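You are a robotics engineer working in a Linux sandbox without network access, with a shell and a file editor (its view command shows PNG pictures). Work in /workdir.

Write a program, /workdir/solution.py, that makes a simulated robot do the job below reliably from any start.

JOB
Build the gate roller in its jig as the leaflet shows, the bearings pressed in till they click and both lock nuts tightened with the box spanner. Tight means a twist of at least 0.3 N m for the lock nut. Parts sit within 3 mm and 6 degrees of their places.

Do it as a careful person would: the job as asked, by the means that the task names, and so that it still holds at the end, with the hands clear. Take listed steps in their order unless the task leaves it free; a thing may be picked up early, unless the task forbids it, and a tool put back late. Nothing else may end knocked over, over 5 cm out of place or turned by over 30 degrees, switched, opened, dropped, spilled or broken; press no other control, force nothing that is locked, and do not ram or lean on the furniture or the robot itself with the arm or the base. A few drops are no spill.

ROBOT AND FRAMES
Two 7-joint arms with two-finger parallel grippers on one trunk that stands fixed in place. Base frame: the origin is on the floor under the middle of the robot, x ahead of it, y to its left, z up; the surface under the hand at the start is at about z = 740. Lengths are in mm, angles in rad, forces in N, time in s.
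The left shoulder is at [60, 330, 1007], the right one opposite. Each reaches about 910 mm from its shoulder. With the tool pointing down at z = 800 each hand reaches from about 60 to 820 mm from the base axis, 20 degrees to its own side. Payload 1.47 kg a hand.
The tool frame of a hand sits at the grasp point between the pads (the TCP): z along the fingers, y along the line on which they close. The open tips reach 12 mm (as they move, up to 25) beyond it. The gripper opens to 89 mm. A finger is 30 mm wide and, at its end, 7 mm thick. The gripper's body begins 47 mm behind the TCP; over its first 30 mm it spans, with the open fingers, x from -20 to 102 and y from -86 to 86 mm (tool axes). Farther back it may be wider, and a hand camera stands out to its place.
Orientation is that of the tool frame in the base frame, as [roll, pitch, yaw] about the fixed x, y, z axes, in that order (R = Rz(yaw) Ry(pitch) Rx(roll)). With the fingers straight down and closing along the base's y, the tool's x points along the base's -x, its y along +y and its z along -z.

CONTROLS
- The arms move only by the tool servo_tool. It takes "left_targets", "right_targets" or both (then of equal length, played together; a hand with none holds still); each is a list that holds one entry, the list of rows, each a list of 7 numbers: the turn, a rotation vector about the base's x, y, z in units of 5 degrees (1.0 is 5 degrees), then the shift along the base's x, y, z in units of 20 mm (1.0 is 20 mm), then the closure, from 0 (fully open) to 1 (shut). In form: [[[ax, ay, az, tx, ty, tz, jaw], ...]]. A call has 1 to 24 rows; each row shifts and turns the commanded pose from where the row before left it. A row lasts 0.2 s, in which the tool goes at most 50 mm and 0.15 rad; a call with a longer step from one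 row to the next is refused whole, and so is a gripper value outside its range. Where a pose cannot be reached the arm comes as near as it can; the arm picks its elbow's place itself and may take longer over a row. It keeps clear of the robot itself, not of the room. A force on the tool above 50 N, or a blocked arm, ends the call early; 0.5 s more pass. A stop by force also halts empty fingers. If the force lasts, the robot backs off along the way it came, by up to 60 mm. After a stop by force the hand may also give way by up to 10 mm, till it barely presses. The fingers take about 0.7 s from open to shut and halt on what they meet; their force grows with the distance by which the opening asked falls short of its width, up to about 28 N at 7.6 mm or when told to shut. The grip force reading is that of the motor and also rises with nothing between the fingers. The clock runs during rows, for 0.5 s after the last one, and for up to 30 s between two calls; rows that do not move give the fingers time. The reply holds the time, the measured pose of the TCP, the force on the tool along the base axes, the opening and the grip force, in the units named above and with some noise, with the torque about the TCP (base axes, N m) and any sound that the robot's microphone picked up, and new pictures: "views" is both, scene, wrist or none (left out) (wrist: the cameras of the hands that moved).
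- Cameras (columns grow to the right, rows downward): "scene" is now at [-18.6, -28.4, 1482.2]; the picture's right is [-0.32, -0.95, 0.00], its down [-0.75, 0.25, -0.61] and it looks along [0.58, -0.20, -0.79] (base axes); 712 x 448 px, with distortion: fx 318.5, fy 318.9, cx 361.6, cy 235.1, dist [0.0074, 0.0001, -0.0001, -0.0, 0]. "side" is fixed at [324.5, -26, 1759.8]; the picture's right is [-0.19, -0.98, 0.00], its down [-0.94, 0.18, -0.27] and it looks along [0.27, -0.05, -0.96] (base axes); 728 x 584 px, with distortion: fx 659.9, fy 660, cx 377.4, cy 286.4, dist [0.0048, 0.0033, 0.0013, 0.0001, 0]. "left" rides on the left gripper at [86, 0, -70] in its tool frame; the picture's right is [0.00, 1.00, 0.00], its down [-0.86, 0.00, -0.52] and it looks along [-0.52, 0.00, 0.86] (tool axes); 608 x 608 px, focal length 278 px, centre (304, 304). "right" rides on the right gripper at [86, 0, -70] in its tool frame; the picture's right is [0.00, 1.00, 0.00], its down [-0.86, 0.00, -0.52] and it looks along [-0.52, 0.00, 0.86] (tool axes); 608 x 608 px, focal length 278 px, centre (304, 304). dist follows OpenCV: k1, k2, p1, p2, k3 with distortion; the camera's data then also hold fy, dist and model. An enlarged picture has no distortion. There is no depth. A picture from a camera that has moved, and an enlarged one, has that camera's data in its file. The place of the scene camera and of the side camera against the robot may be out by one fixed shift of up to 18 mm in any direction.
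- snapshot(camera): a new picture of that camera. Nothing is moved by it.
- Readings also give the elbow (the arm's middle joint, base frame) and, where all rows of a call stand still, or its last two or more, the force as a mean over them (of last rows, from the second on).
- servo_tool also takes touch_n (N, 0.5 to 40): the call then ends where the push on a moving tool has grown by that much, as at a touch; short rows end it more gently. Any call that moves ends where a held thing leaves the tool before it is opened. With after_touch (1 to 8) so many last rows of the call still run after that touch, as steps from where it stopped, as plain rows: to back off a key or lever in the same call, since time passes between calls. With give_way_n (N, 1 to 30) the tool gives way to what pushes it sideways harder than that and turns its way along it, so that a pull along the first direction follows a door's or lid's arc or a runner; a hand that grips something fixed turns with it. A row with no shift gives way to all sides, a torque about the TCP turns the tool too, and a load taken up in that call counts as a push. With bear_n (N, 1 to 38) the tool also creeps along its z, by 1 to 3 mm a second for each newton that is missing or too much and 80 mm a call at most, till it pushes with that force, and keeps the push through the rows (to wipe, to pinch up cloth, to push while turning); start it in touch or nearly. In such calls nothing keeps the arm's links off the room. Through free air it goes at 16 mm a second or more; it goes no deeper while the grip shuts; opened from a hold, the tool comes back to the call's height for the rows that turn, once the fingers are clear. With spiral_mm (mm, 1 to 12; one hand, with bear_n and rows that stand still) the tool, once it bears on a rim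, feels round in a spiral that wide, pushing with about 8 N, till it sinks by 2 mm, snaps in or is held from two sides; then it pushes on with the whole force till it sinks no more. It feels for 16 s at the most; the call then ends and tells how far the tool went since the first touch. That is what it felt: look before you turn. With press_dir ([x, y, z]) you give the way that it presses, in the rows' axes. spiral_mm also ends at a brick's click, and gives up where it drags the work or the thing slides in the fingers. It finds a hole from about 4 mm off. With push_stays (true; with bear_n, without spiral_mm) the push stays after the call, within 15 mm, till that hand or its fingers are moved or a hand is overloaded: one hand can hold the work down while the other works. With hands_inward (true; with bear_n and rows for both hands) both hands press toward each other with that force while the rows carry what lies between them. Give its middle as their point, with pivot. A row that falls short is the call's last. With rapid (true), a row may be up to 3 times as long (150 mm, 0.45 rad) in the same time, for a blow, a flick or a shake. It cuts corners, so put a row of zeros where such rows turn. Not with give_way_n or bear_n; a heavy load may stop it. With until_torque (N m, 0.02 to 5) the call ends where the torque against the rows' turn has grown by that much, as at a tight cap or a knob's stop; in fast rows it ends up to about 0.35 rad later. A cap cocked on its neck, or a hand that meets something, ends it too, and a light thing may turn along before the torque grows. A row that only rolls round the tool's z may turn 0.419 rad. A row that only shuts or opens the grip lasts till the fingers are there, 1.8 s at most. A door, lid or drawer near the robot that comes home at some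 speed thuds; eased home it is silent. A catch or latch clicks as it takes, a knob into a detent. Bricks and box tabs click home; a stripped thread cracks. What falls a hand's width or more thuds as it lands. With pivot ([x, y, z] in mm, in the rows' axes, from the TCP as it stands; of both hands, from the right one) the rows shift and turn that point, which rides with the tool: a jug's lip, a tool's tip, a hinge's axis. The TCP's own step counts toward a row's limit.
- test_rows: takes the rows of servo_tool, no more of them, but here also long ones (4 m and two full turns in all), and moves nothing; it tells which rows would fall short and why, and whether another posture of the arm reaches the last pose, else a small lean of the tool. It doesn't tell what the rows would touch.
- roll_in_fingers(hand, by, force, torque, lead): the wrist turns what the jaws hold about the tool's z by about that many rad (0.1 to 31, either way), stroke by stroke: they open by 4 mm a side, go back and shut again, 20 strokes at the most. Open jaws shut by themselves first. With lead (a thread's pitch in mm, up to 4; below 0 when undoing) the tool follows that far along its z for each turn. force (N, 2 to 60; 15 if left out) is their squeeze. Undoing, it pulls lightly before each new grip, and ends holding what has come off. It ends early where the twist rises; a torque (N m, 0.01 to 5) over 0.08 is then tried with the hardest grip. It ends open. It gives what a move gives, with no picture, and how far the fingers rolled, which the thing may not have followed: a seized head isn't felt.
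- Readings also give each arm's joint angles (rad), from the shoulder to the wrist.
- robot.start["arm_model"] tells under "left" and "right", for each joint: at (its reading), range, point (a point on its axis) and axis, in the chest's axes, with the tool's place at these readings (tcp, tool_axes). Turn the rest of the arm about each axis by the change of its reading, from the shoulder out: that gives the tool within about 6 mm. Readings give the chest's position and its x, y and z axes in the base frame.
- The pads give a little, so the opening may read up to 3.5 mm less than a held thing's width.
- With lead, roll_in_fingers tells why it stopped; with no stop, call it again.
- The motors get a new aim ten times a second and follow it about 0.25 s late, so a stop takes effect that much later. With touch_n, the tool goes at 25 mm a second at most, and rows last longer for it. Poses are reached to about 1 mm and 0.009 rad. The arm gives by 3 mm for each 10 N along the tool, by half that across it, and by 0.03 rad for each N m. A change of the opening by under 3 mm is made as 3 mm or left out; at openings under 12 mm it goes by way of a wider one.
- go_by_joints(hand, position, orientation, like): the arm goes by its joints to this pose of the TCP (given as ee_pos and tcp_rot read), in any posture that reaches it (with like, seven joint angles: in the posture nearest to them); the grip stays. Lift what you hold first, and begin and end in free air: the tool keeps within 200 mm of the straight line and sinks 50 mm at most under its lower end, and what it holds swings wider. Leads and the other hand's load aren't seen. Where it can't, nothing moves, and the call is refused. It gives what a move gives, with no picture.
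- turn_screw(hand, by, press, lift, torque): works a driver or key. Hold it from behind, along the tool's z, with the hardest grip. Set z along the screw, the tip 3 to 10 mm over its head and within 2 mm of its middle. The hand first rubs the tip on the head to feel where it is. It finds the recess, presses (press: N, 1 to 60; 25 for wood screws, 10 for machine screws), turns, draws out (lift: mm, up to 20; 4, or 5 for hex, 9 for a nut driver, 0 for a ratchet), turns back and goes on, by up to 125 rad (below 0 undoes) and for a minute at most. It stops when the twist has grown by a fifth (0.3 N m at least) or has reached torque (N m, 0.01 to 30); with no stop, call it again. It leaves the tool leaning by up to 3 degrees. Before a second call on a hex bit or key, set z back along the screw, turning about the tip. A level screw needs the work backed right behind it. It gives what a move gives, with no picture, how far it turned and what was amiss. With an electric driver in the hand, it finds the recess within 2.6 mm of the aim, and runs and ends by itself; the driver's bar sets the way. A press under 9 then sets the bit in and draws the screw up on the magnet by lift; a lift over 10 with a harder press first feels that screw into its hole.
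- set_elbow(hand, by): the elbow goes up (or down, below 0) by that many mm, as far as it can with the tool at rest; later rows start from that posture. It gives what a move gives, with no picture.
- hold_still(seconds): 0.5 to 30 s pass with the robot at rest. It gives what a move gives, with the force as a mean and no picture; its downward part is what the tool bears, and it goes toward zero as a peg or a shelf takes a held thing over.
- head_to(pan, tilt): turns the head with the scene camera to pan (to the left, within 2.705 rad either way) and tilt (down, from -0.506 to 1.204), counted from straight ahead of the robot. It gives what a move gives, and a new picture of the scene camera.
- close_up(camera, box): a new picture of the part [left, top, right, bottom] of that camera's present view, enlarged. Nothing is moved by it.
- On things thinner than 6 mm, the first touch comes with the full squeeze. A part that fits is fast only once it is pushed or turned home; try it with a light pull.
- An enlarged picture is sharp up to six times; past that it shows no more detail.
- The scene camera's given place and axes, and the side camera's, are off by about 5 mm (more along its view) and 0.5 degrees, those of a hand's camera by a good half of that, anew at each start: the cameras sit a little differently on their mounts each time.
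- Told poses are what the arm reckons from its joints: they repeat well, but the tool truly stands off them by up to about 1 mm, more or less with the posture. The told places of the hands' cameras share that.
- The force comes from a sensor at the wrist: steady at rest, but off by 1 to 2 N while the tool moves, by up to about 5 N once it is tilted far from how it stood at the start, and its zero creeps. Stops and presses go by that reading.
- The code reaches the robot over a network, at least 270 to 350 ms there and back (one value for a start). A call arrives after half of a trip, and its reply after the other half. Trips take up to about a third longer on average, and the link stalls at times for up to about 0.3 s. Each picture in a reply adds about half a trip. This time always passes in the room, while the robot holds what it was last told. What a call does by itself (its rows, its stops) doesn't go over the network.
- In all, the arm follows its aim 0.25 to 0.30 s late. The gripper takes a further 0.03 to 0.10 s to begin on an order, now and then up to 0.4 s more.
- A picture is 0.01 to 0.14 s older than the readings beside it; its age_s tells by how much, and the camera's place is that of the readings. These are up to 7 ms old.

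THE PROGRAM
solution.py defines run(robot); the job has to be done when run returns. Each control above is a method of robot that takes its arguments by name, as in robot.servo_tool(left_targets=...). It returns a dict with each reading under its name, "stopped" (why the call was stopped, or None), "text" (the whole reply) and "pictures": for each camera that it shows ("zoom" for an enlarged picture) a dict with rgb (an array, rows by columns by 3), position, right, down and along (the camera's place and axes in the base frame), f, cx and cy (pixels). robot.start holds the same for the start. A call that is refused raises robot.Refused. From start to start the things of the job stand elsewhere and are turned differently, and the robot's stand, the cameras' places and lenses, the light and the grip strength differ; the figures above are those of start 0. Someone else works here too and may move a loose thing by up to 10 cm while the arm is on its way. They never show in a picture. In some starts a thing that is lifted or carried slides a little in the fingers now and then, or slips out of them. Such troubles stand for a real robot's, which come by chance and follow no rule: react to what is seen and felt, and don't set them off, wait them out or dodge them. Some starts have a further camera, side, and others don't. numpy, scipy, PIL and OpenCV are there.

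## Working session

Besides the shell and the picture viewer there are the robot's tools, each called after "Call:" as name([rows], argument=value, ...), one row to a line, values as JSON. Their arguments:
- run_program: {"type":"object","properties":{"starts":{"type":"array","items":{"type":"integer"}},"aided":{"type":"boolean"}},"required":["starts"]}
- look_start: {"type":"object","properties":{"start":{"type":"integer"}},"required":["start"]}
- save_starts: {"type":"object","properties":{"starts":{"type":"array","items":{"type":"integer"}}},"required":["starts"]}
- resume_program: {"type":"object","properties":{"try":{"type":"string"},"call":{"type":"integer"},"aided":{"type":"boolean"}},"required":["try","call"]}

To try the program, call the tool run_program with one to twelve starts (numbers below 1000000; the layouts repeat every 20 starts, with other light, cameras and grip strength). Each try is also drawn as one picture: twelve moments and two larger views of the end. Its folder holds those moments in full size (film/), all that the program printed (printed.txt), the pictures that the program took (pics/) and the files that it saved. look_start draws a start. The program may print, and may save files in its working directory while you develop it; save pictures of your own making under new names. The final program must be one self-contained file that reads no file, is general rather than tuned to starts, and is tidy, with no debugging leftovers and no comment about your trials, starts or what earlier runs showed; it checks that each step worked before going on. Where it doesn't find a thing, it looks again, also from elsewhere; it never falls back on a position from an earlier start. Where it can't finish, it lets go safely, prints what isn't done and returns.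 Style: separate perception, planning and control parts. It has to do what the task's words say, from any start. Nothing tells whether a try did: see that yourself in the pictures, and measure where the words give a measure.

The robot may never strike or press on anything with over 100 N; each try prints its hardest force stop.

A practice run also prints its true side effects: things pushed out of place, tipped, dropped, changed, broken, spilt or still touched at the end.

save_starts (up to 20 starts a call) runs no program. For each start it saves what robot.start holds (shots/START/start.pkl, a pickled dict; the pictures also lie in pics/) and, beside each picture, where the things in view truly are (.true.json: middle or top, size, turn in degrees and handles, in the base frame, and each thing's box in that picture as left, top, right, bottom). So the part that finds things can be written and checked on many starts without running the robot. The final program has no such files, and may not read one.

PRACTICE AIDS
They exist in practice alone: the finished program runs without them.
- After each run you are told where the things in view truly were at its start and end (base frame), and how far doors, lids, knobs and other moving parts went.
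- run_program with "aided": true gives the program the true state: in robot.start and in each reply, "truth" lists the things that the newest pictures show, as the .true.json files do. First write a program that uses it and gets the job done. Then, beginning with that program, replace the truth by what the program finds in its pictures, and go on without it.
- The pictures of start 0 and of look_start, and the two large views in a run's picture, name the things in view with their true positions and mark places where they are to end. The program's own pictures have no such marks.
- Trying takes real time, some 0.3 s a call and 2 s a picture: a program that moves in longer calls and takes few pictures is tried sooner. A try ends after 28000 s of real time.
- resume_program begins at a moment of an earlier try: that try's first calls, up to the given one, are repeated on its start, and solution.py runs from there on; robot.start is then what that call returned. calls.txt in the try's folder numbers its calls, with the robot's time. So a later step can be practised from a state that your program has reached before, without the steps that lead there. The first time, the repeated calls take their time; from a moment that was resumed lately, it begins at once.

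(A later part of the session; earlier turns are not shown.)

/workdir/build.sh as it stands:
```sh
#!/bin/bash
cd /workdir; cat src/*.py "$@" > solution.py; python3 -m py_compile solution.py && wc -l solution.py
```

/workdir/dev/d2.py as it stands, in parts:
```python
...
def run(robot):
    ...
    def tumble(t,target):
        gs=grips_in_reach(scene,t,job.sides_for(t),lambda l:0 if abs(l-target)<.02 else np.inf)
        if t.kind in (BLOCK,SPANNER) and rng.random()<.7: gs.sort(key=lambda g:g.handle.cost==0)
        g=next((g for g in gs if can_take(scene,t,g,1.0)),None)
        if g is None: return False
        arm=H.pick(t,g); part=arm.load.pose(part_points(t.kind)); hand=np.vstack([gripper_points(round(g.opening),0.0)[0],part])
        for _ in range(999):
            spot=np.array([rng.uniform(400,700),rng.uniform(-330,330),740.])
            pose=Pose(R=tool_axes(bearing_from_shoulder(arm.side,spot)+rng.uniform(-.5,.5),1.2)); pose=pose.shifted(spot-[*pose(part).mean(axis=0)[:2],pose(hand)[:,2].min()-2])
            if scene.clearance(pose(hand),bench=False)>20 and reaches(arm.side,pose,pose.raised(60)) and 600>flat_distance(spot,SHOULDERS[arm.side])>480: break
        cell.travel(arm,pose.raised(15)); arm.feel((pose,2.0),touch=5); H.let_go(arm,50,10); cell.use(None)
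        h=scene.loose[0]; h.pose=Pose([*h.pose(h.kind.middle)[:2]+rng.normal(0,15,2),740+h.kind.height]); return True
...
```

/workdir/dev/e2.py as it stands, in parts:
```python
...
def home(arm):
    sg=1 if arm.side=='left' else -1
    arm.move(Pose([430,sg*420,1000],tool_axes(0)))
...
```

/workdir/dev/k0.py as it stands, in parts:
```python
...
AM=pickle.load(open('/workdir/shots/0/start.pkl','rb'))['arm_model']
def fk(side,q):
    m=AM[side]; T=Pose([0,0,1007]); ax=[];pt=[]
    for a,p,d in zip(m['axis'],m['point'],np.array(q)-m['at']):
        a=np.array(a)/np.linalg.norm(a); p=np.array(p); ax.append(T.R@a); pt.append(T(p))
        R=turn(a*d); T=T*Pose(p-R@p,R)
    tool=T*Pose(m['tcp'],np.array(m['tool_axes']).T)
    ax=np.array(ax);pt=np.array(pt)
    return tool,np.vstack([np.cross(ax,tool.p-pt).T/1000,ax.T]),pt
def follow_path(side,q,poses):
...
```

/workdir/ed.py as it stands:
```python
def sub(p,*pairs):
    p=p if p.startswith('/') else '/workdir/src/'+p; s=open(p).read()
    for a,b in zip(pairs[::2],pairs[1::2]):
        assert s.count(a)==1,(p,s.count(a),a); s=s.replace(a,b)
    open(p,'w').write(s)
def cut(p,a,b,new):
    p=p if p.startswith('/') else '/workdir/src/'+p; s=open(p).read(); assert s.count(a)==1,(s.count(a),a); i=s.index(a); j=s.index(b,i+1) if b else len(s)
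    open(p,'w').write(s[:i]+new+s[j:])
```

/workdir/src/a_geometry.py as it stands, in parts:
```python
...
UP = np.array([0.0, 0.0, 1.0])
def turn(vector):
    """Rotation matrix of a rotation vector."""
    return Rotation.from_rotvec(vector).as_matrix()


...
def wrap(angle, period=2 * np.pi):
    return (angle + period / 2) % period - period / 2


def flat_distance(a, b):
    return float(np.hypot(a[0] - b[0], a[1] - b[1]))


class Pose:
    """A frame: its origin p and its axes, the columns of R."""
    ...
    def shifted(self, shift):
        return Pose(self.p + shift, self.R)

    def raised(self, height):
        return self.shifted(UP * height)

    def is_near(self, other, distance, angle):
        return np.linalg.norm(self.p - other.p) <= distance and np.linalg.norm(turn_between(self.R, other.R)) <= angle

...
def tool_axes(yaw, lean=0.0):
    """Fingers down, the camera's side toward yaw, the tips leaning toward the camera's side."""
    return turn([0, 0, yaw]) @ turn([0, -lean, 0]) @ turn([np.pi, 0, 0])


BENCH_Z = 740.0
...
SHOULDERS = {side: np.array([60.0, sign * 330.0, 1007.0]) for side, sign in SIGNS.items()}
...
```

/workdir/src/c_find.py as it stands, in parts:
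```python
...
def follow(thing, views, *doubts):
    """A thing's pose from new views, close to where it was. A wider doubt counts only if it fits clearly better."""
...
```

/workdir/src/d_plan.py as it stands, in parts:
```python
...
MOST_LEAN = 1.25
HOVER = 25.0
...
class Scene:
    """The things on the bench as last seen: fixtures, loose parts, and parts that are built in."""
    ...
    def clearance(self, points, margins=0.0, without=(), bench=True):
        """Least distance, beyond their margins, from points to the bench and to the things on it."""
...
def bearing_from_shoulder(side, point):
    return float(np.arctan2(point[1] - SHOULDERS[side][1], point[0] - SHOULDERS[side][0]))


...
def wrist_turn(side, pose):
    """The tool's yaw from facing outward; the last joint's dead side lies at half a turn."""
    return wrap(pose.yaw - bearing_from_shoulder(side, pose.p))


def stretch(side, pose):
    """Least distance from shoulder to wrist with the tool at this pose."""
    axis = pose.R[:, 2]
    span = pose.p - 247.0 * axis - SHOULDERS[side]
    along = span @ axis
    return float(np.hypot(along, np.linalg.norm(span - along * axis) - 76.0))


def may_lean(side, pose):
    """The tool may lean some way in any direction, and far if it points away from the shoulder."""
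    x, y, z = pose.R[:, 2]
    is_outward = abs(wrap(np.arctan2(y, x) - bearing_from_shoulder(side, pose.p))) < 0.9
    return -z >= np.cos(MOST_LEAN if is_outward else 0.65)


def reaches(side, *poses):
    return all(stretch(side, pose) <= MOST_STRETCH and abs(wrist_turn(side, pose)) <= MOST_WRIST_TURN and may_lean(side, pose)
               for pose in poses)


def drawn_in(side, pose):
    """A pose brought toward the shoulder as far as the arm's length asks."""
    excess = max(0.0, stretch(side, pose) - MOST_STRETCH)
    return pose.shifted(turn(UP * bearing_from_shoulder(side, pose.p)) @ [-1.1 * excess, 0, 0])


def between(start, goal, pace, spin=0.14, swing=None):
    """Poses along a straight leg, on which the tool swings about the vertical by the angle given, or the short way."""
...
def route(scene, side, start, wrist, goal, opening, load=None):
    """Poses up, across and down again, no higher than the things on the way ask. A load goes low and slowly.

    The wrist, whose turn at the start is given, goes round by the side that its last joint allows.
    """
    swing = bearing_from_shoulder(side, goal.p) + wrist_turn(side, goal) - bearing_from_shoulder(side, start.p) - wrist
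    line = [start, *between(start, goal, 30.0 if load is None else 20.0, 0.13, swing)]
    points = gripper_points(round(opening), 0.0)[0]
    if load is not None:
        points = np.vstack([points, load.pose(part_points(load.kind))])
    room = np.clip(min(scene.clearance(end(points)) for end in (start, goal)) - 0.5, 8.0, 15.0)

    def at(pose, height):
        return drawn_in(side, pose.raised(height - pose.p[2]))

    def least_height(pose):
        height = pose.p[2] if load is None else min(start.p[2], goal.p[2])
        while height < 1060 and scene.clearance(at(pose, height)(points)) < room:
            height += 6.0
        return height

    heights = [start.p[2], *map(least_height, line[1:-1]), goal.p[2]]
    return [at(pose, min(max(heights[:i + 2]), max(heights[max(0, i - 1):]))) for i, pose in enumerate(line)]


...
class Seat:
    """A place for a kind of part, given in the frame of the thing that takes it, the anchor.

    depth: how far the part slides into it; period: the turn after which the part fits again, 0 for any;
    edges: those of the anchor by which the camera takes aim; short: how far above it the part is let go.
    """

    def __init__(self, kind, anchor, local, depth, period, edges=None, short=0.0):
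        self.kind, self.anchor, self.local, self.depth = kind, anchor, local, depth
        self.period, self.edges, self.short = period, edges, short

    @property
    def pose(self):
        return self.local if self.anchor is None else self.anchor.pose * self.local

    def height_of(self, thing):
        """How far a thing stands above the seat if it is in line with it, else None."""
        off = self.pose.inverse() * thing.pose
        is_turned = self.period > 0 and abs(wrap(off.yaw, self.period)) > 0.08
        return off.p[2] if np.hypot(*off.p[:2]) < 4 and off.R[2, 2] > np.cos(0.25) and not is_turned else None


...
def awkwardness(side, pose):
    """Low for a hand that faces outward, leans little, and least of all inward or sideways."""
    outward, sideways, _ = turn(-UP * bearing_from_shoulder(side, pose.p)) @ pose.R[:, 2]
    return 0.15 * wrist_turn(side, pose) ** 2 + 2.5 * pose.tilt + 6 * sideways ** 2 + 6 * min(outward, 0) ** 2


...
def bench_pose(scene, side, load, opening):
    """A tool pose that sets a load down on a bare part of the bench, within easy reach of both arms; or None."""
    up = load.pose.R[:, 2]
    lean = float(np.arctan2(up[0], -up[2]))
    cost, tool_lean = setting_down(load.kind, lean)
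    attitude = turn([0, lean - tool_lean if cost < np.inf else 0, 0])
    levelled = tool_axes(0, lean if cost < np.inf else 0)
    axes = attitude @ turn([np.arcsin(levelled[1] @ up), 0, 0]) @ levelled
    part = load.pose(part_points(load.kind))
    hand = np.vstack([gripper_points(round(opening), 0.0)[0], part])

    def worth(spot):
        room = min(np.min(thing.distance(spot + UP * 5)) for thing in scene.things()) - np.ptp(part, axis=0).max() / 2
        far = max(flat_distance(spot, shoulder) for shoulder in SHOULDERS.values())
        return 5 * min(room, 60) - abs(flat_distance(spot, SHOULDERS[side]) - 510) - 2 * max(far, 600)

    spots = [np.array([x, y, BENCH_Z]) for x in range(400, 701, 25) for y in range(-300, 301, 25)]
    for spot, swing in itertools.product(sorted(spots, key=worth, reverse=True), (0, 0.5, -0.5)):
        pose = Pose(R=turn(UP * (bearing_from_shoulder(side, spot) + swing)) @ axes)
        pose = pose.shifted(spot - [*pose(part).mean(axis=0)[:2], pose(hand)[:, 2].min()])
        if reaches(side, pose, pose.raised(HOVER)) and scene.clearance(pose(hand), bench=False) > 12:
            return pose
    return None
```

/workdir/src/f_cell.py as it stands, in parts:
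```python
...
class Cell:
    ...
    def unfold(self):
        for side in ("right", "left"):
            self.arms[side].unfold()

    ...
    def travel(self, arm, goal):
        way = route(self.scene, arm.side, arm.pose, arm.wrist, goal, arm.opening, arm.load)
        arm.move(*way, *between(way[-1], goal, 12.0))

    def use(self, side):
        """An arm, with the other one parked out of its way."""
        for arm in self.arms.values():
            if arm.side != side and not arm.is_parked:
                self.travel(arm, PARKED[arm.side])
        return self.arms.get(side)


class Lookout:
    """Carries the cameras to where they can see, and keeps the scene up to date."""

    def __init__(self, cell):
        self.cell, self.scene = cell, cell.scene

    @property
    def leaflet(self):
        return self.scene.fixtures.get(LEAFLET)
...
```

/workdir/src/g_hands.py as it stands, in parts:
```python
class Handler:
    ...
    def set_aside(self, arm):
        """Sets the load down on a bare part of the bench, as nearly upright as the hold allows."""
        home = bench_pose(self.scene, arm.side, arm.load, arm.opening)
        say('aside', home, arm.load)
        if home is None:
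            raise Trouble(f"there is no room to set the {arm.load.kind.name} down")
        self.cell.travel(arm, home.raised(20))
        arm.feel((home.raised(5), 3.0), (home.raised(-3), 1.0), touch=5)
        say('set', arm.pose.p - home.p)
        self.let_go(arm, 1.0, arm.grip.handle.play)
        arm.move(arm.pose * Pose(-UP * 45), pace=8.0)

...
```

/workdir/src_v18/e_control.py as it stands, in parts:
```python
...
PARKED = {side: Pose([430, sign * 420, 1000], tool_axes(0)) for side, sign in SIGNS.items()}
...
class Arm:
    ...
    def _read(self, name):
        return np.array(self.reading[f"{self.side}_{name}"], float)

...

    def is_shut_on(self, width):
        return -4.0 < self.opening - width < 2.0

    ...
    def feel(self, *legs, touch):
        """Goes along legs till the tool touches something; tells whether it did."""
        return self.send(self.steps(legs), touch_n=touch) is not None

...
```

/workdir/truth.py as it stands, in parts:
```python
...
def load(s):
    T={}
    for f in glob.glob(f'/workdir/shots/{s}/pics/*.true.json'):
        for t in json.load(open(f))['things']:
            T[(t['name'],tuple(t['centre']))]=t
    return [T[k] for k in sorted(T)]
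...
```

```bash
cd /workdir && cat > dev/k1.py <<'EOF'
from k0 import *
side='left'
q0=follow_path(side,[0,-.3,0,2.2,0,1.2,0],between(fk(side,[0,-.3,0,2.2,0,1.2,0])[0],PARKED[side],20))[-1]; print(q0)
def eased(p,l=.3):
    if p.tilt<=l: return p
    a=np.cross(p.R[:,2],-UP); return Pose(p.p,turn(a/np.linalg.norm(a)*(p.tilt-l))@p.R)
for lean in (-.55,.45,.65,.9,1.2):
  print('lean',lean)
  for r in (330,400,480,560,640,720):
    row=[]
    for w in (0,.5,.9,1.2,1.6,2.0,2.4,2.8):
        P=Pose([60+r*np.cos(-.4),330+r*np.sin(-.4),770],tool_axes(-.4+w,lean))
        if stretch(side,P)>640: row.append(' '*21); continue
        E=eased(P).raised(40)
        Q=follow_path(side,q0,between(PARKED[side],E,20,.1,P.yaw)+between(E,P.raised(40),20,.05)+between(P.raised(40),P,10))
        row.append(f"{Q[:,5].min():5.2f}{Q[-1,6]:5.1f}{Q[-1,4]:5.1f}{Q[-1,2]:5.1f}|")
    print(r,''.join(row))
EOF
cd dev && python3 k1.py
```

```text
[-0.08 -0.32 -0.14  2.27 -0.05  1.19 -0.2 ]
lean -0.55
330  0.94  0.1 -0.1  0.2| 0.91  0.3  0.2  0.2| 0.85  0.4  0.4  0.1| 0.78  0.5  0.6  0.1| 0.67  0.6  0.8  0.1| 0.54  0.7  1.2  0.1| 0.38  0.7  1.7  0.1| 0.13  0.6  2.3  0.3|
400  1.00  0.1 -0.1  0.2| 0.96  0.3  0.1  0.2| 0.89  0.5  0.3  0.2| 0.81  0.6  0.5  0.2| 0.68  0.7  0.8  0.2| 0.53  0.8  1.1  0.2| 0.35  0.9  1.6  0.3| 0.10  0.6  2.2  0.3|
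480  1.07  0.1 -0.1  0.1| 1.06  0.4  0.1  0.2| 0.98  0.6  0.3  0.2| 0.89  0.7  0.4  0.2| 0.74  0.9  0.6  0.2| 0.54  1.0  0.9  0.3| 0.25  1.1  1.3  0.5|-0.42  1.5  1.1  1.2|
560  1.11  0.0 -0.1  0.1| 1.11  0.4  0.1  0.2| 1.09  0.7  0.2  0.2| 1.01  0.8  0.4  0.2| 0.84  1.0  0.5  0.2| 0.58  1.2  0.7  0.3| 0.24  1.4  0.9  0.5|-0.13  2.1  0.6  0.6|
640                                                                 1.12  0.9  0.3  0.2| 1.00  1.2  0.5  0.2| 0.68  1.4  0.6  0.2| 0.34  1.7  0.7  0.3| 0.03  2.2  0.5  0.3|
720                                                                                                           0.87  1.5  0.5  0.2| 0.50  1.8  0.5  0.2| 0.22  2.3  0.5  0.1|
lean 0.45
330 -0.41  0.0 -0.0 -0.3|-0.22  1.0 -0.3  1.5| 0.08  1.6 -0.5  1.5| 0.41  2.2 -0.8  1.5| 0.62  2.5 -0.9  1.0| 0.72  2.8 -0.7  0.9| 0.80  3.0 -0.5  0.8| 0.86  3.2 -0.4  0.7|
400 -0.31  0.1 -0.1 -0.1| 0.19  2.0 -1.6  0.5| 0.42  2.1 -1.3  0.6| 0.53  2.3 -1.1  0.6| 0.65  2.5 -0.9  0.6| 0.73  2.7 -0.7  0.6| 0.80  2.9 -0.5  0.5| 0.85  3.1 -0.4  0.5|
480 -0.19  0.2 -0.2 -0.1| 0.19  1.7 -1.3 -0.0| 0.47  2.0 -1.1  0.2| 0.60  2.1 -1.0  0.3| 0.69  2.4 -0.8  0.3| 0.76  2.6 -0.6  0.3| 0.82  2.8 -0.5  0.3| 0.86  3.1 -0.3  0.3|
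560 -0.05  0.2 -0.2  0.0| 0.18  1.3 -0.9 -0.2| 0.48  1.7 -0.9 -0.0| 0.66  1.9 -0.8  0.1| 0.74  2.2 -0.7  0.1| 0.80  2.4 -0.5  0.2| 0.84  2.7 -0.4  0.2| 0.88  3.0 -0.3  0.2|
640  0.11  0.1 -0.2  0.1| 0.28  1.1 -0.6 -0.1| 0.55  1.5 -0.6 -0.1| 0.72  1.8 -0.6 -0.0| 0.78  2.0 -0.5  0.0| 0.83  2.3 -0.4  0.0|                                          
720  0.30  0.1 -0.2  0.1| 0.45  0.9 -0.4 -0.1| 0.71  1.3 -0.5 -0.1| 0.79  1.6 -0.4 -0.1|                                                                                    
lean 0.65
330 -0.92  0.1 -0.1 -0.3|-0.50  1.2 -0.2  1.8| 0.00  1.8 -0.5  1.6| 0.38  2.2 -0.7  1.7| 0.62  2.8 -1.1  1.0| 0.72  2.9 -0.8  0.8| 0.80  3.1 -0.6  0.7| 0.86  3.2 -0.4  0.7|
400 -0.74  0.0 -0.0 -0.1| 0.19  2.5 -2.1  0.6| 0.42  2.5 -1.6  0.6| 0.53  2.5 -1.3  0.6| 0.65  2.6 -1.0  0.6| 0.73  2.8 -0.8  0.5| 0.80  3.0 -0.6  0.5| 0.85  3.2 -0.4  0.5|
480 -0.57  0.2 -0.2 -0.2| 0.23  2.4 -1.9 -0.0| 0.50  2.3 -1.4  0.2| 0.60  2.4 -1.2  0.2| 0.69  2.5 -0.9  0.3| 0.76  2.7 -0.7  0.3| 0.82  2.8 -0.5  0.3| 0.86  3.1 -0.3  0.3|
560 -0.41  0.2 -0.2 -0.1| 0.09  2.2 -1.6 -0.5| 0.53  2.1 -1.2 -0.1| 0.66  2.2 -1.0  0.0| 0.74  2.3 -0.8  0.1| 0.80  2.5 -0.6  0.1| 0.84  2.7 -0.4  0.1|                     
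640 -0.24  0.2 -0.2 -0.1| 0.04  1.5 -0.9 -0.5| 0.51  1.8 -0.9 -0.2| 0.72  2.0 -0.8 -0.1| 0.78  2.1 -0.6 -0.1|                                                               
720 -0.06  0.2 -0.2  0.0| 0.19  1.2 -0.6 -0.4| 0.60  1.6 -0.6 -0.3| 0.79  1.7 -0.6 -0.2|                                                                                    
lean 0.9
330 -1.57  0.2 -0.0 -0.2|-0.65  1.6  0.1  2.1| 0.03  2.1 -0.4  1.8| 0.46  2.4 -0.6  1.9| 0.62  2.9 -1.1  0.9| 0.72  3.0 -0.9  0.8| 0.80  3.1 -0.7  0.7| 0.86  3.3 -0.5  0.6|
400 -1.29  0.2 -0.1 -0.3| 0.18  2.8 -2.2  0.6| 0.42  2.7 -1.7  0.7| 0.53  2.7 -1.4  0.6| 0.65  2.8 -1.1  0.6| 0.73  2.9 -0.8  0.5| 0.80  3.0 -0.6  0.5| 0.85  3.2 -0.4  0.4|
480 -1.05  0.1 -0.1 -0.2| 0.23  2.8 -2.2  0.0| 0.50  2.6 -1.7  0.2| 0.60  2.6 -1.3  0.2| 0.69  2.6 -1.0  0.3| 0.76  2.7 -0.8  0.3| 0.82  2.8 -0.6  0.2| 0.86  3.0 -0.4  0.3|
560 -0.85  0.1 -0.1 -0.2| 0.14  2.8 -2.2 -0.4| 0.55  2.5 -1.5 -0.2| 0.66  2.4 -1.2 -0.0| 0.74  2.4 -0.9  0.0| 0.80  2.5 -0.7  0.1|                                          
640 -0.67  0.2 -0.1 -0.2|-0.35  2.0 -0.9 -1.2| 0.56  2.2 -1.2 -0.4| 0.72  2.2 -1.0 -0.2| 0.78  2.2 -0.7 -0.1|                                                               
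720 -0.47  0.2 -0.1 -0.1|-0.11  1.6 -0.7 -0.9| 0.55  1.9 -0.9 -0.5| 0.79  1.9 -0.7 -0.3|                                                                                    
lean 1.2
330 -2.09  0.2  0.1 -0.1|-0.52  1.9  0.4  2.4| 0.15  2.3 -0.3  2.0| 0.46  2.5 -0.5  2.1| 0.62  3.1 -1.2  0.8| 0.72  3.1 -0.9  0.6| 0.80  3.2 -0.7  0.6| 0.86  3.3 -0.4  0.5|
400 -1.82  0.1  0.0 -0.1| 0.19  2.9 -2.3  0.7| 0.42  2.9 -1.8  0.7| 0.53  2.9 -1.5  0.6| 0.65  2.9 -1.2  0.5| 0.73  2.9 -0.9  0.4| 0.80  3.0 -0.7  0.4| 0.85  3.1 -0.4  0.4|
480 -1.55  0.2  0.0 -0.2| 0.23  3.0 -2.3  0.1| 0.50  2.8 -1.8  0.2| 0.60  2.7 -1.4  0.2| 0.69  2.7 -1.1  0.2| 0.76  2.7 -0.8  0.2| 0.82  2.7 -0.6  0.2|                     
560 -1.32  0.1  0.0 -0.2| 0.14  3.0 -2.3 -0.4| 0.55  2.7 -1.7 -0.2| 0.66  2.6 -1.3 -0.1| 0.74  2.5 -1.0 -0.0|                                                               
640 -1.11  0.1 -0.0 -0.2|-0.45  2.2 -0.4 -1.4| 0.56  2.5 -1.4 -0.5| 0.72  2.4 -1.1 -0.3| 0.78  2.2 -0.8 -0.2|                                                               
720 -0.89  0.2 -0.0 -0.2|-0.28  1.9 -0.4 -1.3| 0.58  2.3 -1.1 -0.7| 0.79  2.1 -0.9 -0.5|                                                                                    
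```

```bash
cd /workdir && cat ed.py && python3 - <<'EOF'
from ed import *
cut('src/d_plan.py','def may_lean(side, pose):','def reaches(',
'''def heading(side, pose):
    """The outward, sideways and upward parts of a frame's z axis, as seen from a shoulder."""
    return turn(-UP * bearing_from_shoulder(side, pose.p)) @ pose.R[:, 2]


def may_lean(side, pose):
    """The tool must not come in line with the forearm, and leans far only with room for the wrist to follow."""
    outward, sideways, upward = heading(side, pose)
    radius = flat_distance(SHOULDERS[side], pose.p)
    forearm = (radius + 1.3 * (pose.p[2] - BENCH_Z)) / 1000 - 0.16
    has_room = radius > 420 and abs(wrist_turn(side, pose)) < 2.2
    return (outward < max(0.06, forearm - 0.15) + 0.6 * abs(sideways)
            and -upward >= np.cos(MOST_LEAN if has_room else 0.65 if pose.R[2, 0] < 0 else 0.3))


def eased(side, pose):
    """A pose with its lean cut back to what the arm allows."""
    while not may_lean(side, pose):
        pose = Pose(pose.p, turn(0.1 * np.cross(UP, pose.R[:, 2])) @ pose.R)
    return pose


''')
sub('src/d_plan.py','''    line = [start, *between(start, goal, 30.0 if load is None else 20.0, 0.13, swing)]
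''','''    line = [start, *(eased(side, pose) for pose in between(start, goal, 30.0 if load is None else 20.0, 0.13, swing)[:-1]), goal]
''',
'''    outward, sideways, _ = turn(-UP * bearing_from_shoulder(side, pose.p)) @ pose.R[:, 2]
    return 0.15''','''    outward, sideways, _ = heading(side, pose)
    return 0.15''')
EOF
cat > dev/k2.py <<'EOF'
from k0 import *
side='left'; lo,hi=np.array(AM[side]['range']).T
q0=follow_path(side,[0,-.3,0,2.2,0,1.2,0],between(fk(side,[0,-.3,0,2.2,0,1.2,0])[0],PARKED[side],20))[-1]
rng=np.random.default_rng(0); sc=Scene()
def rnd(l0,l1,w=3):
    while True:
        p=np.array([rng.uniform(330,860),rng.uniform(-250,560),rng.uniform(760,830)])
        P=Pose(p,tool_axes(bearing_from_shoulder(side,p)+rng.uniform(-w,w),rng.uniform(l0,l1)))
        if reaches(side,P,P.raised(30)): return P
bad=0;N=150
for i in range(N):
    seq=[rnd(0,0,.1).raised(90),rnd(-.6,.7),rnd(*((.9,1.25) if i%2 else (-.4,.7))),rnd(0,0,.1).raised(90)]
    q=q0; here=PARKED[side]
    for k,P in enumerate(seq):
        w=q[6]+wrap(wrist_turn(side,here)-q[6])
        way=route(sc,side,here,w,P.raised(30),40)+[P,P.raised(30)]; ps=[here]
        for g in way: ps+=between(ps[-1],drawn_in(side,g),20,.07)
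        Q=follow_path(side,q,ps); q=Q[-1]; prev=here; here=ps[-1]
        d=lambda P:f"r{flat_distance(P.p,SHOULDERS[side]):.0f} b{bearing_from_shoulder(side,P.p):.1f} w{wrist_turn(side,P):.1f} l{np.arcsin(P.R[2,0]):.2f}"
        if (Q<lo).any() or (Q>hi).any() or (k==3 and abs(q[2])>1):
            bad+=1; print(i,k,np.nonzero(((Q<lo)|(Q>hi)).any(0))[0]+1,d(prev),'->',d(P),q,'minj6',Q[:,5].min().round(2)); break
print(bad,N)
EOF
cd dev && time python3 k2.py
```

```text
def sub(p,*pairs):
    p=p if p.startswith('/') else '/workdir/src/'+p; s=open(p).read()
    for a,b in zip(pairs[::2],pairs[1::2]):
        assert s.count(a)==1,(p,s.count(a),a); s=s.replace(a,b)
    open(p,'w').write(s)
def cut(p,a,b,new):
    p=p if p.startswith('/') else '/workdir/src/'+p; s=open(p).read(); assert s.count(a)==1,(s.count(a),a); i=s.index(a); j=s.index(b,i+1) if b else len(s)
    open(p,'w').write(s[:i]+new+s[j:])
0 3 [] r382 b0.3 w-1.2 l0.06 -> r558 b-1.0 w0.0 l0.00 [-1.26 -0.55  2.1   1.72  0.51  1.18 -0.31] minj6 0.62
1 2 [7] r688 b-0.4 w1.3 l0.08 -> r641 b-0.7 w0.5 l1.00 [ 1.63  1.   -1.    1.75 -2.38  0.01  3.38] minj6 -0.18
3 3 [] r595 b-0.2 w0.4 l1.00 -> r496 b0.2 w0.1 l0.00 [ 0.39  0.92 -1.16  1.29 -2.31 -1.43  2.69] minj6 -1.43
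5 2 [5 7] r506 b0.5 w-1.9 l0.54 -> r443 b-0.6 w0.4 l1.10 [ 0.07 -0.05  0.73  2.72  3.89  0.71 -3.46] minj6 0.49
7 3 [] r714 b-0.6 w-0.1 l1.25 -> r418 b0.5 w-0.0 l0.00 [ 0.4   0.89 -1.52  1.76 -2.23 -1.42  2.35] minj6 -1.42
11 3 [] r832 b-0.7 w0.1 l1.05 -> r514 b-1.0 w-0.1 l0.00 [ 1.97  0.33 -1.11  1.89  0.33  1.12 -0.3 ] minj6 -0.09
15 3 [] r797 b-0.3 w0.0 l0.96 -> r442 b-0.3 w-0.1 l0.00 [ 1.38  0.02 -1.12  2.27  0.02  0.87 -0.11] minj6 -0.28
16 3 [] r495 b-0.8 w0.4 l0.59 -> r566 b-0.5 w-0.1 l0.00 [ 1.32  0.67 -1.1   1.7   0.64  1.18 -0.46] minj6 0.01
17 3 [] r508 b-0.4 w-0.9 l0.98 -> r453 b0.4 w-0.0 l0.00 [-2.05 -0.4   1.56  2.18  0.48  1.02 -0.38] minj6 0.29
20 2 [4] r538 b-0.5 w-1.2 l-0.05 -> r288 b-0.1 w0.5 l0.47 [-0.27 -0.47  0.9   3.18  0.51 -0.03  0.44] minj6 -0.28
23 2 [5 7] r404 b0.1 w2.1 l-0.42 -> r503 b0.4 w-0.4 l1.00 [-0.82  0.25  0.32  2.44 -3.94  0.59  3.46] minj6 0.04
25 3 [5 7] r279 b-0.2 w0.8 l0.99 -> r388 b-0.2 w-0.1 l0.00 [ 0.99  0.45 -1.05  1.86  3.58 -1.09 -3.63] minj6 -1.09
33 2 [5 7] r454 b-0.0 w1.2 l0.58 -> r684 b-0.8 w-0.8 l1.11 [-0.07  0.98  0.92  1.75 -5.2   0.33  4.07] minj6 -0.04
35 3 [6] r417 b0.3 w-0.1 l0.95 -> r514 b-0.6 w-0.0 l0.00 [-2.02 -1.26  1.52  1.18 -1.85 -1.73  2.44] minj6 -1.73
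45 3 [1 2 4 6 7] r626 b-0.0 w-0.2 l1.24 -> r626 b-0.4 w-0.1 l0.00 [  5.98  -5.33   1.15 -17.46  -0.86  -4.94 -12.18] minj6 -4.99
47 3 [] r604 b0.2 w-0.2 l1.16 -> r515 b-0.1 w0.1 l0.00 [-0.39  1.06  1.19  1.24  2.18 -1.42 -2.52] minj6 -1.42
51 2 [5 7] r419 b-0.1 w2.0 l-0.29 -> r329 b-0.4 w-0.4 l1.05 [ 0.28 -0.06 -0.25  3.01 -4.03  0.91  3.3 ] minj6 0.21
52 3 [] r381 b-0.7 w2.1 l0.35 -> r628 b-0.8 w-0.0 l0.00 [-1.8  -0.8   2.28  1.4   0.62  1.22 -0.37] minj6 0.88
53 3 [1 2 3 4 5 6 7] r563 b-0.6 w0.6 l1.20 -> r636 b-1.0 w-0.0 l0.00 [ 48.31 -19.84 -75.86 -50.74 -40.46  26.85 -18.92] minj6 -17.04
55 3 [4] r377 b0.5 w-0.3 l1.05 -> r495 b-1.0 w-0.1 l0.00 [ 0.37  0.97  1.26  1.3   2.23 -1.48 -2.64] minj6 -1.48
57 3 [1 2 3 4 5 6 7] r531 b-0.2 w0.3 l1.10 -> r606 b-0.6 w-0.1 l0.00 [ -0.57  -9.33 -15.74 -41.86  36.67  16.58  18.83] minj6 -16.67
59 2 [1 3 4 5 6 7] r499 b-0.9 w-1.3 l0.55 -> r733 b-0.9 w0.9 l1.02 [ 10.75  -0.95   2.7  -11.16   5.24  -5.62 -10.57] minj6 -6.28
61 2 [5 7] r568 b-0.4 w-1.6 l0.32 -> r517 b-0.2 w0.6 l1.15 [ 0.46  0.32 -0.    2.41  4.21  0.91 -3.54] minj6 0.2
63 3 [] r572 b-0.5 w-0.6 l1.05 -> r445 b0.1 w-0.1 l0.00 [-0.89  0.98  1.47  1.66  2.16 -1.44 -2.46] minj6 -1.44
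65 2 [5 7] r456 b0.3 w1.1 l-0.53 -> r437 b-0.4 w-0.2 l1.03 [ 0.13  0.03  0.23  2.71 -3.5   0.64  3.3 ] minj6 0.02
79 3 [] r718 b-0.2 w-0.8 l1.00 -> r384 b-0.1 w0.1 l0.00 [-1.96  0.46  2.18  2.37 -0.42  1.08  0.4 ] minj6 0.12
83 2 [5] r394 b-0.3 w0.7 l0.67 -> r682 b-0.7 w-0.7 l1.07 [-0.18  1.36  1.33  1.28 -3.72 -0.46  2.31] minj6 -0.46
85 3 [] r748 b-0.4 w-0.7 l0.91 -> r407 b-0.2 w-0.1 l0.00 [-0.85 -0.21  1.03  2.38  0.24  0.89 -0.28] minj6 0.11
91 3 [4 6 7] r609 b0.2 w-0.6 l0.98 -> r588 b-0.7 w-0.0 l0.00 [ 1.31  1.45 -1.55  1.4  -1.39 -1.82  2.32] minj6 -1.82
93 2 [5 7] r546 b-0.2 w-1.7 l-0.02 -> r454 b0.5 w0.3 l1.08 [-0.28  0.1  -0.05  2.67  3.74  0.75 -3.37] minj6 0.21
97 3 [1 2 3 4 5 6 7] r617 b-0.4 w-0.3 l1.21 -> r637 b-1.0 w-0.1 l0.00 [ 13.3  -10.37  19.78  -7.86  51.52  -9.46 -26.13] minj6 -9.46
99 2 [5 7] r584 b-1.0 w1.4 l-0.13 -> r433 b-0.5 w-0.0 l1.23 [ 0.68  0.1  -0.21  2.84 -3.21  1.03  3.18] minj6 0.36
111 2 [5 7] r538 b0.3 w-2.2 l0.03 -> r455 b0.0 w0.0 l1.18 [-0.34  0.08  0.34  2.75  3.2   0.87 -3.19] minj6 0.54
112 3 [] r372 b-0.5 w-2.5 l0.60 -> r404 b-0.6 w0.1 l0.00 [-0.63 -0.38  1.11  2.34  0.4   1.01 -0.22] minj6 0.81
115 2 [5 7] r585 b-0.5 w2.2 l0.21 -> r686 b0.2 w-0.6 l1.22 [-0.39  0.72  0.07  1.8  -4.19  0.78  3.68] minj6 -0.09
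117 2 [6] r694 b-0.1 w-1.5 l-0.37 -> r297 b0.0 w0.1 l1.07 [-1.04  1.53  0.85  3.08 -0.1  -2.05 -1.18] minj6 -2.05
120 2 [1 2 3 4 5 6 7] r406 b0.3 w1.6 l0.53 -> r579 b-0.6 w-2.6 l0.51 [ -20.99  -77.09    1.21 -288.05    8.21    8.59 -103.58] minj6 -4.1
121 2 [5 7] r507 b0.4 w-1.9 l0.35 -> r450 b0.4 w0.4 l1.18 [-0.6   0.28  0.39  2.69  3.85  1.1  -3.36] minj6 0.46
123 2 [5 7] r349 b-0.4 w-2.3 l-0.50 -> r687 b0.0 w0.4 l1.14 [ 0.62  0.87 -0.65  1.73  3.86  0.35 -3.16] minj6 0.06
125 3 [] r750 b-0.5 w-0.6 l1.03 -> r547 b0.3 w-0.1 l0.00 [ 0.07  1.16 -1.17  0.79 -2.14 -1.6   2.68] minj6 -1.6
127 2 [5 7] r603 b-0.8 w2.2 l0.50 -> r350 b-0.1 w-0.3 l1.20 [ 0.41 -0.16 -0.71  3.05 -3.83  0.98  3.2 ] minj6 0.74
133 2 [5 7] r540 b-0.9 w-2.5 l0.63 -> r575 b-0.2 w0.5 l1.23 [-0.31  0.58  0.74  2.31  3.87  1.16 -3.71] minj6 0.06
135 3 [] r826 b-0.4 w-0.7 l1.16 -> r580 b0.1 w0.1 l0.00 [-0.96  0.68  1.08  1.61 -0.63  1.24  0.46] minj6 0.2
137 3 [1 2 3 4 5 6 7] r662 b-0.2 w-0.9 l0.97 -> r602 b0.1 w0.1 l0.00 [ -2.45   4.74 -17.6   -4.46 -14.17  -8.17   2.22] minj6 -8.17
139 3 [] r655 b-1.0 w0.5 l1.05 -> r475 b0.2 w0.1 l0.00 [ 2.11 -0.12 -2.26  2.11 -0.11  0.96  0.17] minj6 -0.25
145 3 [] r493 b-0.2 w-0.1 l1.05 -> r495 b-0.4 w-0.1 l0.00 [ 0.95  0.98 -1.21  1.36 -2.23 -1.4   2.45] minj6 -1.4
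147 2 [5 7] r392 b-0.2 w1.6 l0.37 -> r467 b-0.4 w-0.3 l1.19 [ 0.16  0.25  0.07  2.66 -3.72  0.98  3.26] minj6 0.54
148 3 [] r522 b0.1 w-1.9 l0.52 -> r454 b-0.1 w0.1 l0.00 [ 1.89 -0.07 -1.8   2.19 -0.09  0.93  0.15] minj6 0.65
149 2 [5 7] r542 b0.2 w1.0 l0.15 -> r481 b0.1 w-0.2 l1.18 [-0.02  0.08 -0.21  2.65 -3.5   0.79  3.31] minj6 0.17
49 150Traceback (most recent call last):
  File "<stdin>", line 2, in <module>
  File "/workdir/ed.py", line 7, in cut
    p=p if p.startswith('/') else '/workdir/src/'+p; s=open(p).read(); assert s.count(a)==1,(s.count(a),a); i=s.index(a); j=s.index(b,i+1) if b else len(s)
                                                       ~~~~^^^
FileNotFoundError: [Errno 2] No such file or directory: '/workdir/src/src/d_plan.py'

real	0m16.933s
user	0m16.944s
sys	0m0.096s
```

```bash
cd /workdir && grep -c "def eased" src/d_plan.py; python3 - <<'EOF'
from ed import *
cut('d_plan.py','def may_lean(side, pose):','def reaches(',
'''def heading(side, pose):
    """The outward, sideways and upward parts of a frame's z axis, as seen from a shoulder."""
    return turn(-UP * bearing_from_shoulder(side, pose.p)) @ pose.R[:, 2]


def may_lean(side, pose):
    """The tool must not come in line with the forearm, and leans far only with room for the wrist to follow."""
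    outward, sideways, upward = heading(side, pose)
    radius = flat_distance(SHOULDERS[side], pose.p)
    forearm = (radius + 1.3 * (pose.p[2] - BENCH_Z)) / 1000 - 0.16
    has_room = radius > 420 and abs(wrist_turn(side, pose)) < 2.2
    return (outward < max(0.06, forearm - 0.15) + 0.6 * abs(sideways)
            and -upward >= np.cos(MOST_LEAN if has_room else 0.65 if pose.R[2, 0] < 0 else 0.3))


def eased(side, pose):
    """A pose with its lean cut back to what the arm allows."""
    while not may_lean(side, pose):
        pose = Pose(pose.p, turn(0.1 * np.cross(UP, pose.R[:, 2])) @ pose.R)
    return pose


''')
sub('d_plan.py','''    line = [start, *between(start, goal, 30.0 if load is None else 20.0, 0.13, swing)]
''','''    line = [start, *(eased(side, pose) for pose in between(start, goal, 30.0 if load is None else 20.0, 0.13, swing)[:-1]), goal]
''',
'''    outward, sideways, _ = turn(-UP * bearing_from_shoulder(side, pose.p)) @ pose.R[:, 2]
    return 0.15''','''    outward, sideways, _ = heading(side, pose)
    return 0.15''')
EOF
cd dev && time python3 k2.py
```

```text
0
0 3 [] r382 b0.3 w-1.2 l0.06 -> r558 b-1.0 w0.0 l0.00 [-1.26 -0.55  2.1   1.72  0.51  1.18 -0.31] minj6 0.62
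1 3 [] r656 b-0.5 w-1.0 l1.04 -> r411 b-0.6 w-0.1 l0.00 [-1.39  0.39  2.02  2.29 -0.4   1.06  0.27] minj6 0.24
15 3 [] r508 b-0.4 w-0.9 l0.98 -> r453 b0.4 w-0.0 l0.00 [-2.7  -0.02  2.31  2.2   0.02  0.93 -0.04] minj6 -0.08
21 3 [] r539 b0.4 w-1.9 l1.17 -> r432 b-0.3 w-0.1 l0.00 [-1.66  0.2   1.98  2.25 -0.22  0.98  0.11] minj6 0.55
43 3 [] r655 b-0.0 w1.6 l1.04 -> r299 b-0.2 w-0.1 l0.00 [ 2.92  0.51 -2.75  2.75  0.24  0.88 -0.28] minj6 0.32
51 3 [] r628 b-0.8 w-1.0 l0.92 -> r367 b-0.1 w-0.0 l0.00 [-1.84  0.54  2.04  2.49 -0.58  1.    0.43] minj6 0.16
54 3 [] r377 b0.5 w-0.3 l0.08 -> r495 b-1.0 w-0.1 l0.00 [-0.99 -0.4   1.81  1.99  0.44  1.1  -0.4 ] minj6 0.63
55 3 [] r734 b-0.7 w1.0 l1.06 -> r598 b-1.1 w0.0 l0.00 [ 0.31  0.77  1.13  1.49 -0.71  1.32  0.45] minj6 0.75
69 3 [] r438 b-0.1 w-1.0 l1.13 -> r433 b0.4 w0.0 l0.00 [-2.65  0.15  2.28  2.22 -0.13  1.03  0.13] minj6 -0.02
73 3 [] r426 b-0.2 w1.0 l1.22 -> r516 b-0.0 w0.0 l0.00 [ 2.27 -0.39 -2.18  1.96 -0.38  0.99  0.3 ] minj6 0.03
79 3 [] r472 b-0.2 w1.9 l1.13 -> r384 b-0.1 w0.1 l0.00 [ 2.7   0.3  -2.6   2.39  0.18  1.02 -0.09] minj6 0.47
83 3 [] r551 b0.3 w2.0 l1.18 -> r358 b-0.4 w-0.0 l0.00 [ 1.56 -0.71 -1.03  2.44 -0.65  1.21  0.53] minj6 0.75
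99 3 [] r457 b-0.8 w-1.2 l1.11 -> r324 b0.3 w-0.1 l0.00 [-2.66  0.65  2.43  2.53 -0.44  1.17  0.32] minj6 0.38
101 3 [] r698 b-0.1 w1.3 l1.13 -> r478 b-0.3 w-0.0 l0.00 [ 1.42  0.25 -1.18  2.11  0.29  0.95 -0.26] minj6 0.33
107 3 [] r579 b-0.0 w-1.9 l0.90 -> r386 b-0.2 w-0.1 l0.00 [-1.9   0.38  2.11  2.43 -0.4   0.95  0.26] minj6 0.53
111 3 [] r678 b0.3 w0.6 l1.00 -> r450 b-0.7 w0.0 l0.00 [ 2.46  0.05 -1.74  2.2   0.06  0.96 -0.04] minj6 -0.15
113 3 [] r650 b-0.7 w-0.9 l1.17 -> r318 b0.2 w0.1 l0.00 [-2.28  0.76  2.16  2.63 -0.69  1.11  0.65] minj6 -0.11
116 3 [] r393 b-0.6 w-2.2 l-0.03 -> r451 b0.4 w-0.1 l0.00 [-1.62  0.14  1.21  2.24 -0.18  0.85  0.07] minj6 0.66
121 3 [] r507 b0.4 w-1.9 l1.15 -> r450 b0.4 w0.0 l0.00 [-1.73  0.16  1.31  2.24 -0.21  0.87  0.17] minj6 0.33
143 3 [] r675 b-0.8 w0.7 l1.20 -> r472 b0.2 w0.0 l0.00 [ 0.81  0.16 -1.08  2.13  0.17  0.94 -0.09] minj6 0.2
147 3 [] r742 b-0.5 w-1.2 l1.14 -> r493 b0.1 w-0.1 l0.00 [-1.33  0.31  1.3   1.97 -0.33  1.11  0.2 ] minj6 0.35
21 150
real	0m19.211s
user	0m19.149s
sys	0m0.119s
```

```bash
cd /workdir && python3 - <<'EOF'
from ed import *
sub('e_control.py','''    def is_shut_on(self, width):''','''    @property
    def is_contorted(self):
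        """Whether the elbow or the wrist has wandered from the posture that the planning counts on."""
        joints = self._read("joint angles")
        return abs(joints[2]) > 0.9 or abs(joints[4]) > 2.0

    def is_shut_on(self, width):''')
cut('f_cell.py','''    def use(self, side):''','''class Lookout''','''    def park(self, arm):
        if not arm.is_parked:
            self.travel(arm, PARKED[arm.side])
        if arm.is_contorted:
            arm.unfold()

    def use(self, side):
        """An arm in good posture, with the other one parked out of its way."""
        for arm in self.arms.values():
            if arm.side != side or arm.is_contorted:
                self.park(arm)
        return self.arms.get(side)


''')
sub('g_hands.py','''        self.cell.travel(arm, home.raised(20))
        arm.feel((home.raised(5), 3.0), (home.raised(-3), 1.0), touch=5)
''','''        self.scene.failed_holds.append(home)
        self.cell.travel(arm, home.raised(20))
        arm.feel((home.raised(5), 3.0), (home.raised(-3), 1.0), touch=5)
        self.scene.failed_holds.pop()
''')
cut('d_plan.py','''    spots = [np.array([x, y, BENCH_Z]) for x in range(400''',None,'''    def placed(spot, swing):
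        pose = Pose(R=turn(UP * (bearing_from_shoulder(side, spot) + swing)) @ axes)
        return pose.shifted(spot - [*pose(part).mean(axis=0)[:2], pose(hand)[:, 2].min()])

    spots = [np.array([x, y, BENCH_Z]) for x in range(400, 701, 25) for y in range(-300, 301, 25)]
    for spot in sorted(spots, key=worth, reverse=True):
        # A part left on its side is easiest to right with its top pointing away from the shoulder.
        for pose in sorted((placed(spot, swing) for swing in np.arange(-5, 6) * 0.4),
                           key=lambda pose: awkwardness(side, pose) - 12 * min(heading(side, pose * load.pose)[0], 0)):
            if (reaches(side, pose, pose.raised(HOVER)) and scene.clearance(pose(hand), bench=False) > 12
                    and not any(pose.is_near(failed, 60, 0.3) for failed in scene.failed_holds)):
                return pose
    return None
''')
EOF
cd dev && python3 p2.py 2>&1 | cut -c1-200
```

```text
sp rim 0 l w22 lean 1.4 slide 5 depth 3.2 share 1.00 c7.0 take t10 w-1.3 put <[386.12 -49.43 767.23] y-2.3 t51.6> -> 29 drop 0.6 0.4
sp rim 1.6 l w22 lean 1.4 slide 5 depth 3.2 share 1.00 c6.8 take t10 w0.3 put <[386.12 -49.43 767.23] y-2.3 t51.6> -> 29 drop 0.6 0.4
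sp rim 3.1 l w22 lean 1.4 slide 5 depth 3.2 share 1.00 c7.2 take t10 w1.8 put <[386.12 -49.43 767.23] y-2.3 t51.6> -> 29 drop 0.6 0.4
be rim 0 l w30 lean 1.3 slide 5 depth 3.2 share 1.00 c6.6 take t16 w-1.3 put <[386.43 -49.44 767.03] y-2.3 t51.6> -> 23 drop 0.0 0.4
be rim 1.6 l w30 lean 1.3 slide 5 depth 3.2 share 1.00 c6.4 take t16 w0.3 put <[386.43 -49.44 767.03] y-2.3 t51.6> -> 23 drop 0.0 0.4
be rim 3.1 l w30 lean 1.3 slide 5 depth 3.2 share 1.00 c6.8 take t16 w1.8 put <[386.43 -49.44 767.03] y-2.3 t51.6> -> 23 drop 0.0 0.4
wh rim 0 l w56 lean 1.2 slide 0 depth 7.7 share 1.00 c6.2 take t21 w-1.3 put <[389.04 -49.55 765.58] y-2.3 t51.6> -> 17 drop 0.0 0.4
wh rim 1.6 l w56 lean 1.2 slide 0 depth 7.7 share 1.00 c6.0 take t21 w0.3 put <[389.04 -49.55 765.58] y-2.3 t51.6> -> 17 drop 0.0 0.4
wh rim 3.1 l w56 lean 1.2 slide 0 depth 7.7 share 1.00 c6.4 take t26 w1.7 put <[389.04 -49.55 765.57] y-2.3 t51.6> -> 17 drop 0.0 0.3
wh down 0 l w56 lean 2.8 slide -8 depth 5.0 share 0.74 c25.3 take t20 w0.0 put <[381.53 -49.24 767.39] y-2.3 t67.6> -> 93 drop 0.0 0.8
wh down 1.6 l w56 lean 2.8 slide -8 depth 5.0 share 0.74 c25.3 take t20 w0.1 put <[381.53 -49.24 767.39] y-2.3 t67.6> -> 93 drop 0.0 0.8
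wh down 3.1 l w56 lean 2.8 slide -8 depth 5.0 share 0.74 c25.3 take t20 w-0.0 put <[381.53 -49.24 767.39] y-2.3 t67.6> -> 93 drop 0.0 0.7
nut side 0 l w19.6 lean 1.5 slide 9 depth 3.0 share 1.00 c9.1 take t4 w-1.3 put <[383.41 -49.32 764.11] y-2.3 t65.9> -> 20 drop 0.0 0.4
nut side 1.6 l w19.6 lean 1.5 slide 9 depth 3.0 share 1.00 c8.8 take t4 w0.3 put <[383.41 -49.32 764.11] y-2.3 t65.9> -> 20 drop 0.0 0.4
nut side 3.1 l w19.6 lean 1.5 slide 9 depth 3.0 share 1.00 c9.3 take t4 w1.8 put <[383.41 -49.32 764.11] y-2.3 t65.9> -> 20 drop 0.0 0.4
nut down 0 l w17 lean 2.8 slide -5 depth 0.0 share 0.38 c29.1 take t20 w-0.8 put <[374.25 -48.95 763.37] y-2.3 t67.6> -> 93 drop 8.6 0.8
nut down 1.6 l w17 lean 2.8 slide -5 depth 0.0 share 0.38 c29.0 take t20 w-0.2 put <[374.25 -48.95 763.37] y-2.3 t67.6> -> 93 drop 8.6 0.8
nut down 3.1 l w17 lean 2.8 slide -5 depth 0.0 share 0.38 c29.1 take t20 w-0.8 put <[374.25 -48.95 763.37] y-2.3 t67.6> -> 93 drop 8.6 0.8
blk side 0 l w80.5 lean 1.4 slide 0 depth 7.0 share 1.00 c9.2 take t10 w0.3 put <[398.2  -40.58 759.52] y-116.9 t68.8> -> 11 drop 0.9 0.3
blk side 1.6 l w80.5 lean 1.4 slide 0 depth 7.0 share 1.00 c9.7 take t10 w1.9 put <[398.2  -40.58 759.52] y-116.9 t68.8> -> 11 drop 0.9 0.2
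blk side 3.1 r w80.5 lean 1.4 slide 0 depth 7.0 share 1.00 c10.5 take t10 w2.2 put <[390.84  47.17 759.52] y-20.6 t68.8> -> 11 drop 0.9 0.1
blk end 0 l w24 lean 1.4 slide 0 depth 7.0 share 0.67 c6.8 take t10 w1.9 put <[400.63 -41.05 771.81] y-94.0 t68.8> -> 11 drop 0.0 0.1
blk end 1.6 l w24 lean 1.3 slide 0 depth 7.0 share 0.69 c7.2 take t16 w-2.8 put <[391.76 -49.66 773.43] y-2.3 t63.0> -> 11 drop 0.0 0.1
blk end 3.1 l w24 lean 1.4 slide 0 depth 7.0 share 0.67 c6.5 take t10 w-1.3 put <[400.63 -41.05 771.81] y-94.0 t68.8> -> 11 drop 0.0 0.2
span flat 0 l w12 lean 1.2 slide -5 depth 5.0 share 0.78 c8.3 take t23 w-1.4 put <[401.42 -29.73 803.53] y-94.0 t68.8> -> 0 drop 0.0 0.2
span flat 1.6 l w12 lean 1.2 slide -5 depth 5.0 share 0.78 c8.1 take t23 w0.3 put <[401.42 -29.73 803.53] y-94.0 t68.8> -> 0 drop 0.0 0.2
span flat 3.1 l w12 lean 1.2 slide -5 depth 5.0 share 0.78 c8.5 take t23 w1.9 put <[401.42 -29.73 803.53] y-94.0 t68.8> -> 0 drop 0.0 0.1
span prop 0 l w18 lean 1.2 slide -0 depth 17.0 share 1.00 c3.1 take t4 w0.3 put <[392.64 -49.7  845.86] y-2.3 t68.8> -> 0 drop 0.0 0.1
span prop 1.6 l w18 lean 1.2 slide -0 depth 17.0 share 1.00 c3.6 take t4 w1.9 put <[392.64 -49.7  845.86] y-2.3 t68.8> -> 0 drop 0.0 0.1
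span prop 3.1 r w18 lean 1.2 slide -0 depth 17.0 share 1.00 c4.5 take t4 w2.2 put <[400.52  42.65 845.86] y94.0 t68.8> -> 0 drop 0.0 0.1
span down 0 None 10.3
span down 1.6 None 4.6
span down 3.1 None 10.4
plate side 0 l w8 lean -0.6 slide 0 depth -4.0 share 0.25 c13.9 take t71 w-1.4 put <[389.07 -59.22 794.32] y-139.9 t22.9> -> 11 drop 0.0 0.2
plate side 1.6 r w8 lean -0.6 slide 0 depth -4.0 share 0.25 c12.5 take t71 w-0.9 put <[410.37  40.16 794.32] y-43.5 t22.9> -> 11 drop 0.0 0.2
plate side 3.1 r w8 lean -0.6 slide 0 depth -4.0 share 0.25 c11.4 take t71 w0.7 put <[410.37  40.16 794.32] y-43.5 t22.9> -> 11 drop 0.0 0.8
```

```bash
cd /workdir && sed -i 's/rng.uniform(-.5,.5),1.2/rng.uniform(-2,2),1.2/' dev/d2.py && ./build.sh dev/log.py dev/d2.py && python3 -c "import solution"
```

```text
2144 solution.py
```

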